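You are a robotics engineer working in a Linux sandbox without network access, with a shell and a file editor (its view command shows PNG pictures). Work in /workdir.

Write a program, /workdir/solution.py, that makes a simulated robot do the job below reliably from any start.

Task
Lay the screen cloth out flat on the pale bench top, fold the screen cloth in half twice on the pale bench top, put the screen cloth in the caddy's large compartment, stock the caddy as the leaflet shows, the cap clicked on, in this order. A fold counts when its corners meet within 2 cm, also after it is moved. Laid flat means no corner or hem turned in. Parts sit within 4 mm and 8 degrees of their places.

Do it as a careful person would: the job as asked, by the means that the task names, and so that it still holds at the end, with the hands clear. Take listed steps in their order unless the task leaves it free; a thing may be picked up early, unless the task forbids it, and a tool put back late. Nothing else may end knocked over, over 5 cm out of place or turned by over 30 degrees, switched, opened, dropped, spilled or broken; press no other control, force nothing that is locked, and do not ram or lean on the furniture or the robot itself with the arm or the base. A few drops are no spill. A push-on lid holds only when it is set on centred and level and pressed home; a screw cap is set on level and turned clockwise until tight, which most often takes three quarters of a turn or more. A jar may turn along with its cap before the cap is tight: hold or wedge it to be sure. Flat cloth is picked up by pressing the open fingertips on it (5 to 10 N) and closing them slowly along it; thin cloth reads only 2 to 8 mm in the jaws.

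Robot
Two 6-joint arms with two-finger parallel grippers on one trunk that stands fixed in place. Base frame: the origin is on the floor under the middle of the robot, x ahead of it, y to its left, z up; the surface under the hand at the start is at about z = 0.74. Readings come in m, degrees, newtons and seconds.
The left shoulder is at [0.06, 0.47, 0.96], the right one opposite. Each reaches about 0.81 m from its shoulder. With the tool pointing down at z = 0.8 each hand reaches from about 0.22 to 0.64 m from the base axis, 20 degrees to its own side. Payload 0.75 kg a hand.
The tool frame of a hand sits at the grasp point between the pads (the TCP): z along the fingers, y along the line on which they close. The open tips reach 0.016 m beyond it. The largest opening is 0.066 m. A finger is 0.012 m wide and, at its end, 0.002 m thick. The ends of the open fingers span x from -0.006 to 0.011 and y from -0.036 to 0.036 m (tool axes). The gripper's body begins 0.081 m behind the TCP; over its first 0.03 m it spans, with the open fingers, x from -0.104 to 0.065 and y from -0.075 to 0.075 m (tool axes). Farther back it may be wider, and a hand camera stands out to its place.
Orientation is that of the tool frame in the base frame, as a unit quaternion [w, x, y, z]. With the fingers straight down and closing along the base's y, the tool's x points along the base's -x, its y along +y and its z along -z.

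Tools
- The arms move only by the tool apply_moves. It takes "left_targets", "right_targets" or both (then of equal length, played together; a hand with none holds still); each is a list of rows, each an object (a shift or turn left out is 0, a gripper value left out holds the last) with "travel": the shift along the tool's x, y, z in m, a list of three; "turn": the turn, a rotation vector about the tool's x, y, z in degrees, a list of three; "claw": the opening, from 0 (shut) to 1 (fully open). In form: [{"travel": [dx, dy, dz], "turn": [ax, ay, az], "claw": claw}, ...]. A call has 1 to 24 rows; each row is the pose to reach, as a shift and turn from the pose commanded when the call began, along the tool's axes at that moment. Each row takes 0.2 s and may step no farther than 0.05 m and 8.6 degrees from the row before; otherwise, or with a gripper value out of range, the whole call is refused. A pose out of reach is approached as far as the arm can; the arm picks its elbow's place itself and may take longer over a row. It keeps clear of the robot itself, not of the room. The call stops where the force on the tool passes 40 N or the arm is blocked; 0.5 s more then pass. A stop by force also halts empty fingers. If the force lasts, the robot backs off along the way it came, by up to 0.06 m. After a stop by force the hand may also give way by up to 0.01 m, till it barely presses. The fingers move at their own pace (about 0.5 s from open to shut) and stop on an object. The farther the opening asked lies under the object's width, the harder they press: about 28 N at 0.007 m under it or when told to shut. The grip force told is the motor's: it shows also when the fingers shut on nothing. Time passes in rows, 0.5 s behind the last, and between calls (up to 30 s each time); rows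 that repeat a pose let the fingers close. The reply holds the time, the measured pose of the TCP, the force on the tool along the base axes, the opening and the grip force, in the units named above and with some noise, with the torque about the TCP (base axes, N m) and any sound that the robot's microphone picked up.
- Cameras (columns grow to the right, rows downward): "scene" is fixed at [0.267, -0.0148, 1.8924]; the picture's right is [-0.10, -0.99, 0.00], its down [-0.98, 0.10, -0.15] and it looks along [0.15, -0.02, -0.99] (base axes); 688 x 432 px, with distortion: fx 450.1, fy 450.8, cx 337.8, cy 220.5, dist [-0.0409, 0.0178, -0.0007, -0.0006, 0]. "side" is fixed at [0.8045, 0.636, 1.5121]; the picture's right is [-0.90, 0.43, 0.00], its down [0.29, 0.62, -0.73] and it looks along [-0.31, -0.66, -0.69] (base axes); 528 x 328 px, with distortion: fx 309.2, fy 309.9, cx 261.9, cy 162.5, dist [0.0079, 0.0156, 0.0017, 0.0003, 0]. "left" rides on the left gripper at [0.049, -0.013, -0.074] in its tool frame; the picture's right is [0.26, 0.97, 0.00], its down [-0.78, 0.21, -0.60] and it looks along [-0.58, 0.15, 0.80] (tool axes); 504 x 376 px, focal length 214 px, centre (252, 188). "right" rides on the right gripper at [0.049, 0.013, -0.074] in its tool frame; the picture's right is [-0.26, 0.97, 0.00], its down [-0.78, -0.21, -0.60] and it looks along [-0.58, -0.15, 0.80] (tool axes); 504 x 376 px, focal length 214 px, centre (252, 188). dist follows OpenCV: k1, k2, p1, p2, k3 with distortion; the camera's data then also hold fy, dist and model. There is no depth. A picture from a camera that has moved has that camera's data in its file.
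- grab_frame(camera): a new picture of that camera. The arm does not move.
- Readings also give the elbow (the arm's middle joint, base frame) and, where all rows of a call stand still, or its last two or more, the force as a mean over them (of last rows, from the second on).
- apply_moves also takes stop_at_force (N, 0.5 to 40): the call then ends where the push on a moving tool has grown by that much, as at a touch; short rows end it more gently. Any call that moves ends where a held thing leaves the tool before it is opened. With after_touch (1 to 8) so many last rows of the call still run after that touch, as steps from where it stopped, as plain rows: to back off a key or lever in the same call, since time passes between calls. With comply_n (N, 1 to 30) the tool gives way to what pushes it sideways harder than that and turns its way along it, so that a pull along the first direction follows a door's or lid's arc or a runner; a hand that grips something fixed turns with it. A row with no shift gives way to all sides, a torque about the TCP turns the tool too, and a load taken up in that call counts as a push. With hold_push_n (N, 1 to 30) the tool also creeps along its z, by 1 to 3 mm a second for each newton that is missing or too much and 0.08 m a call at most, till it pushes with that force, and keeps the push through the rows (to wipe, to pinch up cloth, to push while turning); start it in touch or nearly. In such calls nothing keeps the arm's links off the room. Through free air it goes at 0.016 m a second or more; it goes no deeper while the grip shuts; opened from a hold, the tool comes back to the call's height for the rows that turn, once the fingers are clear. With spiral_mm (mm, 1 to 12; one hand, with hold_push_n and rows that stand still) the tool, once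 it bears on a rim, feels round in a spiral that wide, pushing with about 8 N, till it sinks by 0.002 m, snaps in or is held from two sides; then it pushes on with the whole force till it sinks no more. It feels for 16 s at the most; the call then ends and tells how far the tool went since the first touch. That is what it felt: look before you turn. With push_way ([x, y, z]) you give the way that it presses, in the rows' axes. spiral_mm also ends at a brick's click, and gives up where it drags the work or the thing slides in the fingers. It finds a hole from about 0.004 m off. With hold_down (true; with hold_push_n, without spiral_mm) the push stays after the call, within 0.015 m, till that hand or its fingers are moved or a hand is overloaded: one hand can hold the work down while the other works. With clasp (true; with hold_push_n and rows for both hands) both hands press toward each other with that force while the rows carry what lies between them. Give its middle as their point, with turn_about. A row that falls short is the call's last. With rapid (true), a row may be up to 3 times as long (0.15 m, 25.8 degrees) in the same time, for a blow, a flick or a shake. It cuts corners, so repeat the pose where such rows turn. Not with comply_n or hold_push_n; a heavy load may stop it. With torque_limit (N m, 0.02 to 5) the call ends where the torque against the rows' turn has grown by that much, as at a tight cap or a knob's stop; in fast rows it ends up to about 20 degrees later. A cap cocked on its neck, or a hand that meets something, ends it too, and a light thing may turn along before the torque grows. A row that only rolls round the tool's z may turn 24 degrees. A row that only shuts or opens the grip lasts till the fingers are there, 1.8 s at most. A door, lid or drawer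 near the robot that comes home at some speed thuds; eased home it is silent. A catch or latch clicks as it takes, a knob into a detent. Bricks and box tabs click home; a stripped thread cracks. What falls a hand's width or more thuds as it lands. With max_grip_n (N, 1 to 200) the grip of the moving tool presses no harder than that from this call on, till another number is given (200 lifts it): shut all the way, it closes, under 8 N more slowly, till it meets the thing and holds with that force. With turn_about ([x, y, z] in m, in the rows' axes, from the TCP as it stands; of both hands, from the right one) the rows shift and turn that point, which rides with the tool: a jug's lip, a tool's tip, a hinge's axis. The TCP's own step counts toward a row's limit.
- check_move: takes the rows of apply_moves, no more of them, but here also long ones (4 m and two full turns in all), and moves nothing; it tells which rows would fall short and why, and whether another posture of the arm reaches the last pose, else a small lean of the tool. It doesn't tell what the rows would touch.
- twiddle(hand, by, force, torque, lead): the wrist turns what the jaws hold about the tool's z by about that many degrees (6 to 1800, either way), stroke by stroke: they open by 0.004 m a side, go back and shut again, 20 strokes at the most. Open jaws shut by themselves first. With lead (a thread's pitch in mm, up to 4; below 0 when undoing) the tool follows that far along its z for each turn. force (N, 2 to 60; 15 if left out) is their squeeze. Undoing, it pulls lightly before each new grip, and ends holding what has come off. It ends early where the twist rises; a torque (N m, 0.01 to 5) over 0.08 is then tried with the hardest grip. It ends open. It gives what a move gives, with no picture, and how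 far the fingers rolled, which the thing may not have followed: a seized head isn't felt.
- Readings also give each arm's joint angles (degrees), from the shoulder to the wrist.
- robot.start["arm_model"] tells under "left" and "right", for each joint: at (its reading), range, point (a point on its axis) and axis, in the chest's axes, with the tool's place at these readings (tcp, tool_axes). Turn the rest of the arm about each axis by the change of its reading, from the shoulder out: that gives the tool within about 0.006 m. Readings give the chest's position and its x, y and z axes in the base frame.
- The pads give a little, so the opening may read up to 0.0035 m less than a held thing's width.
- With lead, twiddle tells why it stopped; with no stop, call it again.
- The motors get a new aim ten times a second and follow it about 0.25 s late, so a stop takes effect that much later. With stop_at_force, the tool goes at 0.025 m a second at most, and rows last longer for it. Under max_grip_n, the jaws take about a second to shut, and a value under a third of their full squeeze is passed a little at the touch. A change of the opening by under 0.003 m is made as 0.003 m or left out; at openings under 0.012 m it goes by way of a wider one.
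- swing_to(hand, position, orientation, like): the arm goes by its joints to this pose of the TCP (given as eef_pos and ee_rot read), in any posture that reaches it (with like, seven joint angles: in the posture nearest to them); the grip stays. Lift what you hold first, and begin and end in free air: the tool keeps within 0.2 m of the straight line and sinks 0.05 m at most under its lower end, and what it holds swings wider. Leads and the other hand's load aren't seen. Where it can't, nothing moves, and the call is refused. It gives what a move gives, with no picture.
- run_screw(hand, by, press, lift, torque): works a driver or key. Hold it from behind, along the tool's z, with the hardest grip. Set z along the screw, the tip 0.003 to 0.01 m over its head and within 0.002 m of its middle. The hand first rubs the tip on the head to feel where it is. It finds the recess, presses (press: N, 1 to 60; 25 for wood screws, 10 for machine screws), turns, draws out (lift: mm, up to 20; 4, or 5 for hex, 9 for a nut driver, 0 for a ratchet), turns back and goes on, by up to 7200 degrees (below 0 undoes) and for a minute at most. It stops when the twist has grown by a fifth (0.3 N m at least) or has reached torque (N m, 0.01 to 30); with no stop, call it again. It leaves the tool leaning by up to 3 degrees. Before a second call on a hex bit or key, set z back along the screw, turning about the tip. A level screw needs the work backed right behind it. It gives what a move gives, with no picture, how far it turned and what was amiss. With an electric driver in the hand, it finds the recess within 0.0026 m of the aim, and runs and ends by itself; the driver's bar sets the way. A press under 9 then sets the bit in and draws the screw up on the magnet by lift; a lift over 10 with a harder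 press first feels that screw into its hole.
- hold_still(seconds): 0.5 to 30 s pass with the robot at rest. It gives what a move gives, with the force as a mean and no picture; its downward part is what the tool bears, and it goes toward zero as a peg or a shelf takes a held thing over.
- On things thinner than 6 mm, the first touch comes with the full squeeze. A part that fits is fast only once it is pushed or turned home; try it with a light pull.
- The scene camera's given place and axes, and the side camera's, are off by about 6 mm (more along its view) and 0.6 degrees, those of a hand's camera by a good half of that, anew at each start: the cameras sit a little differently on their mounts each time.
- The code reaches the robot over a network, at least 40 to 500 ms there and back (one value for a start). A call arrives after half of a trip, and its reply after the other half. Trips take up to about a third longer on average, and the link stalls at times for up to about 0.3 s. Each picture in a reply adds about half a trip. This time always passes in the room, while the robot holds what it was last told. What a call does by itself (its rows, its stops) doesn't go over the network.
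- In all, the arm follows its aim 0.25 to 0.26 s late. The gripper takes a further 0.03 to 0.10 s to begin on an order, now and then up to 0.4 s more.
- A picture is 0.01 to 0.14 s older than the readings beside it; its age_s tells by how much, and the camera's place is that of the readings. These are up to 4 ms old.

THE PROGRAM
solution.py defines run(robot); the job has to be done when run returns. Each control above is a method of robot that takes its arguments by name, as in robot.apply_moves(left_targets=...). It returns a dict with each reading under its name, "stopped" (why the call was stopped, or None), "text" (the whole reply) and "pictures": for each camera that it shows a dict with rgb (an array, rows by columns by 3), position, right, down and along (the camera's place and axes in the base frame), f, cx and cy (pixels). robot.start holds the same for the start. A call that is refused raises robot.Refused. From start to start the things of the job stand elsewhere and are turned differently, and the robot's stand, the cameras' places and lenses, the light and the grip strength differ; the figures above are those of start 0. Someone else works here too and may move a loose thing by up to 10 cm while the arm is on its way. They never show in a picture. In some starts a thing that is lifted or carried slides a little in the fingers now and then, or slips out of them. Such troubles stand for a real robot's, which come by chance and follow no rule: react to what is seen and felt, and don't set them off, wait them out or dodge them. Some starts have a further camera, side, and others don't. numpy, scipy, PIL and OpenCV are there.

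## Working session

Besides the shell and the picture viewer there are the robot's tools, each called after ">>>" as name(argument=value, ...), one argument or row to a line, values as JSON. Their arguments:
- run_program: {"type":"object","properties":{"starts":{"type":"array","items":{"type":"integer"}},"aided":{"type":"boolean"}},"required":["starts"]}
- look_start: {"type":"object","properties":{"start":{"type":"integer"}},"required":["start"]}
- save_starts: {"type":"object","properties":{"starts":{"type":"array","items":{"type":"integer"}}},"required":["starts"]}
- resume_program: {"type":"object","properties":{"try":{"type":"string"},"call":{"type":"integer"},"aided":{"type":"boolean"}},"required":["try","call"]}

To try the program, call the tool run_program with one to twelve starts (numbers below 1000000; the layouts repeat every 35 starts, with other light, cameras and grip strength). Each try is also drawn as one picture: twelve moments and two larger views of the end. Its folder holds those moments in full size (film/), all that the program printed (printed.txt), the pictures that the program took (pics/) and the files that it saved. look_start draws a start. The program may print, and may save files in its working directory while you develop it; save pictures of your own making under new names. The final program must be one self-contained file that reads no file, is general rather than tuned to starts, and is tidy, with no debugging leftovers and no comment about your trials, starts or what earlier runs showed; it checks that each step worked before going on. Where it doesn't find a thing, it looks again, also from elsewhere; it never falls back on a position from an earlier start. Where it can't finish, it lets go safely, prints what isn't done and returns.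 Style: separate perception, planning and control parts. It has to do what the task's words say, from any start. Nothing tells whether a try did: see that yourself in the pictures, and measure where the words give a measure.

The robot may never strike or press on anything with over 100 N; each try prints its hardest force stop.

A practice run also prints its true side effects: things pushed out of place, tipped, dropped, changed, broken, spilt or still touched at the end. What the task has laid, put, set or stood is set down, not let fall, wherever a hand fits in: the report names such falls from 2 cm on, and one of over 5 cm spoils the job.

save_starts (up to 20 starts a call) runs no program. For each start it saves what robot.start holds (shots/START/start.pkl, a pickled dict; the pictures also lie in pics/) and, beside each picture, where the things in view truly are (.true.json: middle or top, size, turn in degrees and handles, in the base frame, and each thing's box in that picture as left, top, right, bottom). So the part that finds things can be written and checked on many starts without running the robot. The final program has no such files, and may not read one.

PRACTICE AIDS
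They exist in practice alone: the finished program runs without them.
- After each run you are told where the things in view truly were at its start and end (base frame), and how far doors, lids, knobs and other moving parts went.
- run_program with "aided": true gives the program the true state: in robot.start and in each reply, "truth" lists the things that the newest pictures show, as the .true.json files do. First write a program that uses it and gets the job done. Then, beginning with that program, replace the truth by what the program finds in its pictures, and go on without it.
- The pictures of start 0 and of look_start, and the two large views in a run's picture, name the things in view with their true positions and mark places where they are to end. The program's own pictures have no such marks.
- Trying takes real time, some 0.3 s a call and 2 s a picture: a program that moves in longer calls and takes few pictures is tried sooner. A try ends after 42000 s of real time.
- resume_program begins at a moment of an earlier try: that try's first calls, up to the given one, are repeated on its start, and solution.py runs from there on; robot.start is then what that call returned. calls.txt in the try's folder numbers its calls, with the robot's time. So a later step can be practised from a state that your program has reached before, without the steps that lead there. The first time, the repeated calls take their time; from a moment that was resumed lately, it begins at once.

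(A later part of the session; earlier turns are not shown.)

```bash
cd /workdir; sed -n 1,600p solution.py
```

```text
"""Spread and fold the screen cloth, put it in the caddy, and stock the caddy.

The file has five parts: geometry, perception, planning, control and the job.
Lengths are in metres, angles in degrees unless a name or a comment says otherwise.
"""
import copy
import itertools
from contextlib import suppress
from dataclasses import dataclass, field, replace
from functools import partial

import cv2
import numpy as np
from scipy import ndimage
from scipy.optimize import least_squares, minimize
from scipy.spatial.distance import cdist
from scipy.spatial.transform import Rotation

BENCH_Z = 0.74
SIDES = ("left", "right")
UP = np.array([0.0, 0.0, 1.0])


class Trouble(Exception):
    """A step could not be done."""


class Mishap(Trouble):
    """Something went wrong that a fresh look and another try may mend."""


# ======================================================================================
# Geometry: rotations, the arms' kinematics and the cameras
# ======================================================================================

SHOULDER = {"left": np.array([0.06, 0.47, 0.96]), "right": np.array([0.06, -0.47, 0.96])}
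MIRROR = {"left": -1.0, "right": 1.0}
UPPER_ARM, FOREARM, HAND = np.array([0.06, 0.0, 0.3]), 0.3, 0.1997
FINGERS_DOWN = np.diag([-1.0, 1.0, -1.0])
FINGERS_AHEAD = np.array([[0.0, 0.0, 1.0], [0.0, 1.0, 0.0], [-1.0, 0.0, 0.0]])
FULL_OPENING = 0.066
TIP = np.array([0.0035, 0.0, 0.0155])          # midway between the fingertips, in tool axes
CAMERA_PLACE = {"left": np.array([0.04858, -0.01287, -0.07434]),
                "right": np.array([0.04885, 0.01200, -0.07430])}
CAMERA_AXES = {"left": np.array([[0.2567, -0.7758, -0.5765], [0.9665, 0.2061, 0.1530], [0.0002, -0.5964, 0.8027]]),
               "right": np.array([[-0.2552, -0.7760, -0.5768], [0.9669, -0.2050, -0.1520], [-0.0003, -0.5965, 0.8026]])}


def rot_x(angle):
    c, s = np.cos(np.radians(angle)), np.sin(np.radians(angle))
    return np.array([[1, 0, 0], [0, c, -s], [0, s, c]])


def rot_y(angle):
    c, s = np.cos(np.radians(angle)), np.sin(np.radians(angle))
    return np.array([[c, 0, s], [0, 1, 0], [-s, 0, c]])


def rot_z(angle):
    c, s = np.cos(np.radians(angle)), np.sin(np.radians(angle))
    return np.array([[c, -s, 0], [s, c, 0], [0, 0, 1]])


def turn_matrix(vector):
    """The rotation for a rotation vector in radians."""
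    return Rotation.from_rotvec(vector).as_matrix()


def turn_vector(matrix):
    """The rotation vector, in radians, of a rotation."""
    return Rotation.from_matrix(matrix).as_rotvec()


def unit(vector):
    vector = np.asarray(vector, float)
    return vector / (np.linalg.norm(vector, axis=-1, keepdims=True) + 1e-12)


def length(vector):
    return np.linalg.norm(vector, axis=-1)


def heading(vector):
    return float(np.degrees(np.arctan2(vector[1], vector[0])))


def direction(angle):
    return np.array([np.cos(np.radians(angle)), np.sin(np.radians(angle))])


def wrap(angle, period=360.0):
    return (angle + period / 2) % period - period / 2


def at_height(points, z):
    places = np.asarray(points, float)[..., :2]
    return np.concatenate([places, np.full_like(places[..., :1], z)], -1)


def hand_axes(yaw, lean=0.0):
    """Tool axes with the fingers down, leaning towards the heading yaw, and closing across it."""
    return rot_z(yaw) @ rot_y(-lean) @ FINGERS_DOWN


@dataclass
class Pose:
    place: np.ndarray
    axes: np.ndarray

    def point(self, local):
        return self.place + np.asarray(local) @ self.axes.T

    def local(self, point):
        return (np.asarray(point) - self.place) @ self.axes

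    def shifted(self, shift):
        return Pose(self.place + shift, self.axes)

    @property
    def tip(self):
        return self.point(TIP)

    @staticmethod
    def with_tip(tip, axes):
        return Pose(np.asarray(tip) - axes @ TIP, axes)


@dataclass
class Solid:
    """An upright prism on the bench: a rectangle, widened all round by a radius."""
    middle: np.ndarray
    top: float
    radius: float = 0.0
    half: tuple = (0.0, 0.0)
    yaw: float = 0.0

    def beside(self, points):
        """The distance of points from the prism as seen from above."""
        off = abs((np.asarray(points)[..., :2] - self.middle[:2]) @ rot_z(self.yaw)[:2, :2]) - self.half
        return length(np.maximum(off, 0)) + np.minimum(off.max(-1), 0) - self.radius

    def distance(self, points):
        off = np.stack([self.beside(points), points[..., 2] - self.top], -1)
        return length(np.maximum(off, 0)) + np.minimum(off.max(-1), 0)

    def place(self, local):
        return self.middle[:2] + np.asarray(local) @ rot_z(self.yaw)[:2, :2].T

    def hollow(self, floor, wall=0.003):
        """An open box of this size: its floor and its four walls."""
        x, y = np.array(self.half) - wall / 2
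        walls = [((x, 0), (0, y)), ((-x, 0), (0, y)), ((0, y), (x, 0)), ((0, -y), (x, 0))]
        return [replace(self, top=floor)] + [Solid(self.place(at), self.top, wall / 2, half, self.yaw) for at, half in walls]

    def border(self, margin, count=40):
        """Points all round the rectangle, widened by a margin."""
        ways = np.array([direction(angle) for angle in np.linspace(0, 360, count, endpoint=False)])
        return self.place(ways / abs(ways).max(1, keepdims=True) * np.add(self.half, margin))

    def corners(self):
        return np.array([at_height(self.place(np.multiply(signs, self.half)), z)
                         for signs in itertools.product((-1, 1), repeat=2) for z in (BENCH_Z, self.top)])


def forward(side, joints):
    mirror = MIRROR[side]
    axes = rot_z(mirror * joints[0]) @ rot_y(joints[1])
    place = SHOULDER[side] + axes @ UPPER_ARM
    axes = axes @ rot_y(joints[2] - 90)
    place = place + FOREARM * axes[:, 0]
    axes = axes @ rot_x(mirror * joints[3]) @ rot_y(joints[4]) @ rot_x(mirror * joints[5])
    return Pose(place + HAND * axes[:, 0], axes @ FINGERS_AHEAD)


def inverse(side, pose):
    """Joint angles with the elbow up. Out of reach, the arm is stretched towards the pose."""
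    wrist = pose.place - HAND * pose.axes[:, 2] - SHOULDER[side]
    upper = length(UPPER_ARM)
    span = np.clip(length(wrist), 0.05, upper + FOREARM - 1e-6)
    kink = np.degrees(np.arctan2(UPPER_ARM[0], UPPER_ARM[2]))
    rise = np.degrees(np.arctan2(wrist[2], length(wrist[:2])))
    at_shoulder = np.degrees(np.arccos((upper ** 2 + span ** 2 - FOREARM ** 2) / (2 * upper * span)))
    at_elbow = np.degrees(np.arccos((upper ** 2 + FOREARM ** 2 - span ** 2) / (2 * upper * FOREARM)))
    azimuth, shoulder, elbow = heading(wrist), 90 - kink - rise - at_shoulder, 180 - at_elbow + kink
    m = (rot_z(azimuth) @ rot_y(shoulder + elbow - 90)).T @ pose.axes @ FINGERS_AHEAD.T
    roll, pitch, twist = np.degrees([np.arctan2(m[1, 0], -m[2, 0]), np.arccos(np.clip(m[0, 0], -1, 1)),
                                     np.arctan2(m[0, 1], m[0, 2])])
    mirror = MIRROR[side]
    return np.array([mirror * azimuth, shoulder, elbow, mirror * roll, pitch, mirror * twist])


@dataclass
class ArmErrors:
    """How an arm and its camera truly differ from what the motors read."""
    side: str
    values: np.ndarray = field(default_factory=lambda: np.zeros(18))
    SPREAD = np.r_[2.0, 1.0, 1.0, 4.0, 1.5, 3.0, [0.004] * 3, [0.004] * 3, [0.006] * 3, [0.5] * 3]

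    def joint_errors(self, joints):
        offsets, flex = self.values[:6].copy(), self.values[15:18]
        offsets[[1, 2, 4]] += flex * gravity_levers(joints) / [0.4, 0.3, 0.2]
        return offsets

    def true_pose(self, joints):
        return forward(self.side, joints + self.joint_errors(joints)).shifted(self.values[6:9])

    def motor_angles(self, pose):
        joints = inverse(self.side, pose.shifted(-self.values[6:9]))
        return joints - self.joint_errors(joints)

    def camera_on_hand(self):
        return Pose(CAMERA_PLACE[self.side] + self.values[9:12],
                    turn_matrix(self.values[12:15]) @ CAMERA_AXES[self.side])

    def camera_pose(self, joints):
        hand, mount = self.true_pose(joints), self.camera_on_hand()
        return Pose(hand.point(mount.place), hand.axes @ mount.axes)


def gravity_levers(joints):
    """The levers on which the arm's weight acts at the shoulder, the elbow and the wrist."""
    upper = (rot_y(joints[1]) @ UPPER_ARM)[0]
    fore = FOREARM * np.cos(np.radians(joints[1] + joints[2] - 90))
    hand = HAND * np.cos(np.radians(joints[1] + joints[2] + joints[4] - 90))
    return np.array([upper + 0.65 * fore + 0.25 * hand, fore + 0.4 * hand, hand])


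class View:
    """A picture with its camera's lens and pose."""

    def __init__(self, picture):
        self.rgb = np.asarray(picture["rgb"])
        u, _, vt = np.linalg.svd(np.array([picture["right"], picture["down"], picture["along"]], float).T)
        self.pose = Pose(np.array(picture["position"], float), u @ vt)
        self.focal = np.array([picture["f"], picture.get("fy", picture["f"])], float)
        self.centre = np.array([picture["cx"], picture["cy"]], float) - 0.5
        self.distortion = np.array(picture.get("dist", np.zeros(5)), float)
        self.hidden = np.zeros(self.rgb.shape[:2], bool)
        self.joints = None
        self.cache = {}

    def without(self, mask):
        """The same picture with more of its pixels hidden."""
        view = copy.copy(self)
        view.hidden = self.hidden | mask
        view.cache = {key: self.cache[key] for key in ("tints", "distances") if key in self.cache}
        return view

    def unmasked(self):
        view = self.without(False)
        view.hidden = np.zeros_like(self.hidden)
        return view

    def distort(self, xy):
        if not self.distortion.any():
            return xy
        k1, k2, p1, p2, k3 = self.distortion
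        x, y = xy[..., 0], xy[..., 1]
        r2 = x * x + y * y
        k = 1 + r2 * (k1 + r2 * (k2 + r2 * k3))
        return np.stack([x * k + 2 * p1 * x * y + p2 * (r2 + 2 * x * x),
                         y * k + p1 * (r2 + 2 * y * y) + 2 * p2 * x * y], -1)

    def project(self, points, pose=None):
        """Pixels of points; what lies behind the camera lands far outside the picture."""
        local = (pose or self.pose).local(points)
        xy = local[..., :2] / np.maximum(local[..., 2:], 1e-3)
        pixels = self.distort(np.clip(xy, -1.8, 1.8)) * self.focal + self.centre
        return np.where(local[..., 2:] > 0.01, pixels, -1e3)

    def rays(self, pixels):
        seen = (np.asarray(pixels, float) - self.centre) / self.focal
        xy = seen
        for _ in range(6):
            xy = xy + seen - self.distort(xy)
        return np.concatenate([xy, np.ones_like(xy[..., :1])], -1) @ self.pose.axes.T

    def on_plane(self, pixels, z=BENCH_Z):
        rays = self.rays(pixels)
        return self.pose.place + rays * (z - self.pose.place[2]) / rays[..., 2:]

    def inside(self, pixels, margin=0):
        size = np.array(self.rgb.shape[1::-1])
        return ((pixels >= margin) & (pixels <= size - 1 - margin)).all(-1)


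class Grid:
    """A map of part of the bench seen from above: rows run along -x, columns along -y."""

    def __init__(self, low, high, cell):
        self.high, self.cell = np.array(high[:2], float), cell
        self.shape = tuple(np.round((self.high - low[:2]) / cell).astype(int) + 1)
        self.xy = self.place(np.stack(np.indices(self.shape), -1))

    def place(self, index):
        return self.high - np.asarray(index) * self.cell

    def index(self, place):
        return (self.high - np.asarray(place)[..., :2]) / self.cell

    def pixels(self, view, z=BENCH_Z, pose=None):
        points = at_height(self.xy, z)
        return view.project(points, pose).astype(np.float32)

    def read(self, layer, places):
        return sample(layer, self.index(places)[..., ::-1])


def sample(image, pixels):
    """Interpolated values of a one-channel image at (column, row) positions; 0 outside."""
    pixels = np.asarray(pixels, float)
    flat = pixels.reshape(-1, 2)
    values = ndimage.map_coordinates(image.astype(np.float32, copy=False), [flat[:, 1], flat[:, 0]], order=1)
    return values.reshape(pixels.shape[:-1])


def remap(image, pixels):
    return cv2.remap(image.astype(np.float32, copy=False), pixels, None, cv2.INTER_LINEAR)


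# ======================================================================================
# Perception: colours and edges
# ======================================================================================

def blur(image, sigma):
    return cv2.GaussianBlur(image.astype(np.float32, copy=False), (0, 0), sigma)


def disc(radius):
    size = 2 * max(int(round(radius)), 0) + 1
    return cv2.getStructuringElement(cv2.MORPH_ELLIPSE, (size, size))


def grow(mask, radius):
    return cv2.dilate(mask.astype(np.uint8), disc(radius)) > 0


def shrink(mask, radius):
    return cv2.erode(mask.astype(np.uint8), disc(radius)) > 0


def blobs(mask, smallest=1):
    """The connected parts of a mask, largest first."""
    count, labels, stats, _ = cv2.connectedComponentsWithStats(mask.astype(np.uint8))
    order = sorted(range(1, count), key=lambda i: -stats[i, cv2.CC_STAT_AREA])
    return [labels == i for i in order if stats[i, cv2.CC_STAT_AREA] >= smallest]


def unclipped(rgb):
    """Where a picture is too bright for its red or green but is not white, give them what they have on the bench top."""
    red, green, blue = np.moveaxis(rgb, -1, 0)
    full = np.clip((blur(rgb, 0.8) - 244) / 7, 0, 1)
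    green = green + full[..., 1] * (1 - full[..., 2]) * np.maximum(1.38 * blue - green, 0)
    red = red + full[..., 0] * (1 - full[..., 2]) * np.maximum(1.14 * green - red, 0)
    return np.dstack([red, green, blue]) if (full[..., 0] - full[..., 2]).mean() > 0.25 else rgb


def log_colours(rgb, sigma):
    """log(red / green), log(green / blue) and log(green) of each pixel."""
    logs = np.log(blur(rgb, sigma) + 4)
    return np.dstack([logs[..., 0] - logs[..., 1], logs[..., 1] - logs[..., 2], logs[..., 1]])


def wood_colour(view):
    """The log colour of the bench top: the commonest pale, warm colour where the bench has to be."""
    places = view.on_plane(np.dstack(np.indices(view.rgb.shape[:2])[::-1])[::2, ::2])
    values = log_colours(view.rgb, 1.0)[::2, ::2][(abs(places[..., :2] - [0.54, -0.12]) < [0.24, 0.54]).all(-1)]
    values = values[(values[:, 2] > np.log(90)) & (abs(values[:, 0] - 0.2) < 0.19) & (abs(values[:, 1] - 0.4) < 0.3)]
    if len(values) < 300:
        return np.array([0.18, 0.36, 5.05])
    counts, reds, blues = np.histogram2d(values[:, 0], values[:, 1], bins=[38, 30], range=[[0.01, 0.39], [0.1, 0.7]])
    i, j = np.unravel_index(blur(counts, 1.5).argmax(), counts.shape)
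    near = (abs(values[:, 0] - reds[i] - 0.005) < 0.04) & (abs(values[:, 1] - blues[j] - 0.01) < 0.08)
    return np.median(values[near], axis=0)


def tints(view):
    """Log colours relative to the bench top, which takes out the light's and the camera's cast."""
    if "tints" not in view.cache:
        view.cache["tints"] = log_colours(view.rgb, 0.8) - wood_colour(view)
    return view.cache["tints"]


def wood_mask(view):
    tint = tints(view)
    mask = ((tint[..., 0] / 0.085) ** 2 + (tint[..., 1] / 0.17) ** 2 < 1) & (tint[..., 2] > -0.5)
    return grow(shrink(grow(mask, 1), 2), 1)


def find_edges(image, pixels, normals, reach):
    """Where the image rises most along each normal, within reach pixels, and by how much a pixel."""
    steps = np.arange(-reach - 0.5, reach + 0.6, 0.5)
    slope = np.gradient(sample(image, pixels[:, None] + steps[:, None] * normals[:, None]), 0.5, axis=1)
    best = slope[:, 1:-1].argmax(1) + 1
    before, peak, after = (slope[np.arange(len(pixels)), best + k] for k in (-1, 0, 1))
    offset = steps[best] + 0.25 * np.clip((before - after) / (before - 2 * peak + after - 1e-9), -2, 2)
    return pixels + offset[:, None] * normals, np.where((peak >= before) & (peak >= after), peak, 0.0)


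def normals_of(pixels, ahead):
    """Unit normals on the right-hand side of the steps from pixels to ahead, as the picture shows them."""
    along = unit(ahead - pixels)
    return np.stack([-along[..., 1], along[..., 0]], -1)


# ======================================================================================
# Perception: calibration of the arms and cameras on the grain of the bench top
# ======================================================================================

def finger_outline():
    """Points on the outline of the open fingertips in tool axes, and points just beyond them."""
    points, beyond = [], []
    for sign in (-1, 1):
        back, front = np.array([-0.0011, sign * 0.033, 0.0148]), np.array([0.0087, sign * 0.033, 0.0148])
        edges = [(back, front - back, np.linspace(0.2, 0.8, 5)),
                 (back, np.array([0.18, 0, 1]), -np.linspace(0.002, 0.02, 8)),
                 (front + [0, sign * 0.0021, 0], np.array([0.21, sign * 0.41, -1]), np.linspace(0.002, 0.02, 8))]
        for origin, way, steps in edges:
            points += [origin + step * way for step in steps]
            beyond += [origin + step * way - sign * 1e-4 * unit(way) for step in steps]
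    return np.array(points), np.array(beyond)


def see_fingers(side, views):
    """The edge pixels and normals of the open fingertips in a hand's pictures."""
    grey = blur(np.percentile([view.rgb.mean(2) for view in views], 75, axis=0), 0.8)
    points, beyond = finger_outline()
    shift = np.zeros(3)
    project = lambda places, move: views[0].project(places, Pose(CAMERA_PLACE[side] + move, CAMERA_AXES[side]))
    for reach in (20, 12, 6, 3):
        pixels = project(points, shift)
        normals = normals_of(pixels, project(beyond, shift))
        edges, strength = find_edges(grey, pixels, normals, reach)
        good = strength > 3
        misfit = lambda move: np.r_[((project(points, move) - edges) * normals).sum(1)[good], move / 0.01]
        shift = least_squares(misfit, shift, loss="soft_l1", f_scale=reach / 6, x_scale=0.001).x
    return points[good], edges[good], normals[good]


class GrainMap:
    """The wood grain as the scene camera sees it, for telling where a hand's camera is."""
    CELL = 0.002
    BANDS = ((2.0, 10.0), (1.0, 6.0))

    def __init__(self, scene):
        self.origin = scene.pose.place
        self.grid = Grid(np.array([0.1, -0.9]), np.array([0.96, 0.66]), self.CELL)
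        shade, self.valid = self.from_above(scene, self.grid, scene.pose)
        self.grain = {band: self.band_pass(shade, self.valid, (0.8 * band[0], band[1])) for band in self.BANDS}

    @staticmethod
    def from_above(view, grid, pose):
        if "grain" not in view.cache:
            view.cache["grain"] = (blur(np.log(view.rgb.astype(np.float32).sum(2) + 10), 0.6),
                                   shrink(wood_mask(view), 2).astype(np.float32))
        pixels = grid.pixels(view, pose=pose)
        return remap(view.cache["grain"][0], pixels), remap(view.cache["grain"][1], pixels) > 0.99

    @staticmethod
    def band_pass(shade, valid, band):
        weight = valid.astype(np.float32)
        fine, wide = (blur(shade * weight, sigma) / (blur(weight, sigma) + 1e-6) for sigma in band)
        return np.clip(fine - wide, -0.05, 0.05) * weight

    def window(self, pose, radius):
        """The part of the map round what a hand's camera looks at."""
        middle = self.grid.index(pose.place + 0.08 * pose.axes[:, 2])
        low = np.clip(middle - radius / self.CELL, 0, np.array(self.grid.shape) - 40).astype(int)
        high = np.clip(middle + radius / self.CELL, low + 40, self.grid.shape).astype(int)
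        return Grid(self.grid.place(high - 1), self.grid.place(low), self.CELL), np.s_[low[0]:high[0], low[1]:high[1]]

    def search(self, view, pose):
        """The camera poses, up to about ten degrees from the given one, that fit the grain best."""
        grid, part = self.window(pose, 0.3)
        halve = lambda layer: cv2.resize(layer.astype(np.float32), None, fx=0.5, fy=0.5, interpolation=cv2.INTER_AREA)
        margin, found = 14, []
        grain = cv2.copyMakeBorder(halve(self.grain[self.BANDS[0]][part]), *[margin] * 4, cv2.BORDER_CONSTANT)
        for turn in itertools.product((-4.5, 0, 4.5), (-4.5, 0, 4.5), np.arange(-10.5, 11, 3.5)):
            turn = np.radians(turn)
            guess = Pose(pose.place - 0.1 * np.cross(UP, turn), turn_matrix(turn) @ pose.axes)
            shade, valid = self.from_above(view, grid, guess)
            patch = halve(self.band_pass(shade, valid, self.BANDS[0]))
            energy = (patch ** 2).sum() * np.maximum(cv2.matchTemplate(grain ** 2, halve(valid), cv2.TM_CCORR), 0)
            match = cv2.matchTemplate(grain, patch, cv2.TM_CCORR) / np.sqrt(energy + 1e-6)
            best = np.array(np.unravel_index(match.argmax(), match.shape)) - margin
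            found.append((match.max(), guess.shifted(at_height(-2 * self.CELL * best, 0))))
        return [guess for _, guess in sorted(found, key=lambda item: -item[0])[:3]]

    def register(self, view, pose, bands=BANDS):
        """Refine a camera's pose on the grain. None if too little of the bench is in view."""
        grid, part = self.window(pose, 0.36)
        prior, first, result = np.diag([0.02 ** -2] * 3 + [0.1 ** -2] * 3), pose, None
        for band in bands:
            grain = self.grain[band][part]
            slopes = -np.dstack(np.gradient(grain)) / self.CELL
            for _ in range(7):
                shade, valid = self.from_above(view, grid, pose)
                valid &= self.valid[part]
                used = shrink(valid, 2)
                if used.sum() < 2500:
                    return None
                known, seen = grain[used], self.band_pass(shade, valid, band)[used]
                error = seen * np.sqrt((known @ known) / (seen @ seen + 1e-12)) - known
                places = at_height(grid.xy[used], BENCH_Z)
                noise = 1.5 * np.median(abs(error)) + 1e-6
                weight = 1 / (noise ** 2 + error ** 2 / 4) / (8 * np.pi * band[0] ** 2)
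                weight /= 1 + (length(places - pose.place) / 0.35) ** 4
                jacobian = self.sensitivity(slopes[used], places - pose.place)
                weighted = jacobian.T * weight
                hessian = weighted @ jacobian + prior
                step = 1.5 * np.linalg.solve(hessian, weighted @ error - prior @ pose_difference(pose, first))
                pose = pose_moved(pose, step)
                if length(step[:3]) < 1e-4 and length(step[3:]) < 4e-4:
                    break
            by_scene = np.linalg.solve(hessian, weighted @ self.sensitivity(slopes[used], places - self.origin))
            match = (known @ seen) / np.sqrt((known @ known) * (seen @ seen) + 1e-12)
            result = Fix(view, pose, np.linalg.inv(hessian), by_scene, match)
        return result

    @staticmethod
    def sensitivity(slopes, rays):
        """How the grain seen along the rays changes as their camera shifts and turns."""
        by_shift = np.c_[slopes, -(slopes * rays[:, :2]).sum(1) / rays[:, 2]]
        return np.c_[by_shift, np.cross(rays, by_shift)]


@dataclass
class Fix:
    """Where a hand's camera was for one picture, as told by the grain."""
    view: View
    pose: Pose
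    covariance: np.ndarray
    by_scene: np.ndarray          # how the pose depends on the scene camera's
    match: float


def pose_difference(pose, other):
    return np.r_[pose.place - other.place, turn_vector(pose.axes @ other.axes.T)]


def pose_moved(pose, step):
    return Pose(pose.place + step[:3], turn_matrix(step[3:]) @ pose.axes)


def fit_errors(errors, fixes, fingers, scene_offset):
    """Fit the arms' errors in place; return the scene camera's correction and the misfit of each fix."""
    floor = np.diag([0.0004] * 3 + [0.0008] * 3) ** 2
    whiten = {side: [np.linalg.inv(np.linalg.cholesky(fix.covariance + floor)) for fix in fixes[side]] for side in fixes}
    scene_spread, count = np.array([0.007, 0.007, 0.012, 0.011, 0.011, 0.011]), len(ArmErrors.SPREAD)

    def arm_misfits(side, values, scene_step):
        arm = ArmErrors(side, values)
        return [w @ (pose_difference(fix.pose, arm.camera_pose(fix.view.joints)) + fix.by_scene @ scene_step)
                for fix, w in zip(fixes[side], whiten[side])]

    def misfit(x):
        parts = [(scene_offset + x[:6]) / scene_spread]
        for side, values in zip(fixes, x[6:].reshape(-1, count)):
            points, edges, normals = fingers[side]
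            seen = fixes[side][0].view.project(points, ArmErrors(side, values).camera_on_hand())
            parts += arm_misfits(side, values, x[:6]) + [((seen - edges) * normals).sum(1) / 0.7, values / ArmErrors.SPREAD]
        return np.concatenate(parts)

    start = np.concatenate([np.zeros(6)] + [errors[side].values for side in fixes])
    scale = np.concatenate([scene_spread] + [ArmErrors.SPREAD] * len(fixes))
    x = least_squares(misfit, start, loss="soft_l1", f_scale=2.0, x_scale=scale, max_nfev=12).x
    for side, values in zip(fixes, x[6:].reshape(-1, count)):
        errors[side].values = values
    return x[:6], {side: length(np.array(arm_misfits(side, errors[side].values, x[:6]))) for side in fixes}


def calibrate(scene, views, errors):
    """Correct the scene view's pose and the arms' errors from the hands' views; return the worst arm's misfit."""
    given, grain = scene.pose, GrainMap(scene)
    fingers = {side: see_fingers(side, views[side]) for side in SIDES}
    trusted = lambda fix: fix is not None and fix.match > 0.55
    for side in SIDES:
        fixes = []
        for view in views[side]:
            guess = errors[side].camera_pose(view.joints)
            for fix in fixes[-1:]:
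                guess = pose_moved(guess, pose_difference(fix.pose, errors[side].camera_pose(fix.view.joints)))
            tries = list(filter(trusted, [grain.register(view, guess)]))
            if len(fixes) < 2 or not tries or tries[0].match < 0.7:
                tries += filter(trusted, (grain.register(view, pose) for pose in grain.search(view, guess)))
            if tries:
                fixes.append(max(tries, key=lambda fix: fix.match))
                if len(fixes) <= 3:
                    fit_errors(errors, {side: fixes}, fingers, np.zeros(6))
        if len(fixes) < 4:
            return np.inf
        views = {**views, side: fixes}
    fixes = views
    for round_number in range(2):
        step, misfits = fit_errors(errors, fixes, fingers, pose_difference(scene.pose, given))
        scene.pose = pose_moved(scene.pose, step)
        if round_number == 0:
            grain = GrainMap(scene)
            again = lambda side, fix: grain.register(fix.view, errors[side].camera_pose(fix.view.joints), grain.BANDS[1:])
            fixes = {side: [new for new in (again(side, fix) for fix in fixes[side]) if trusted(new)] for side in SIDES}
```

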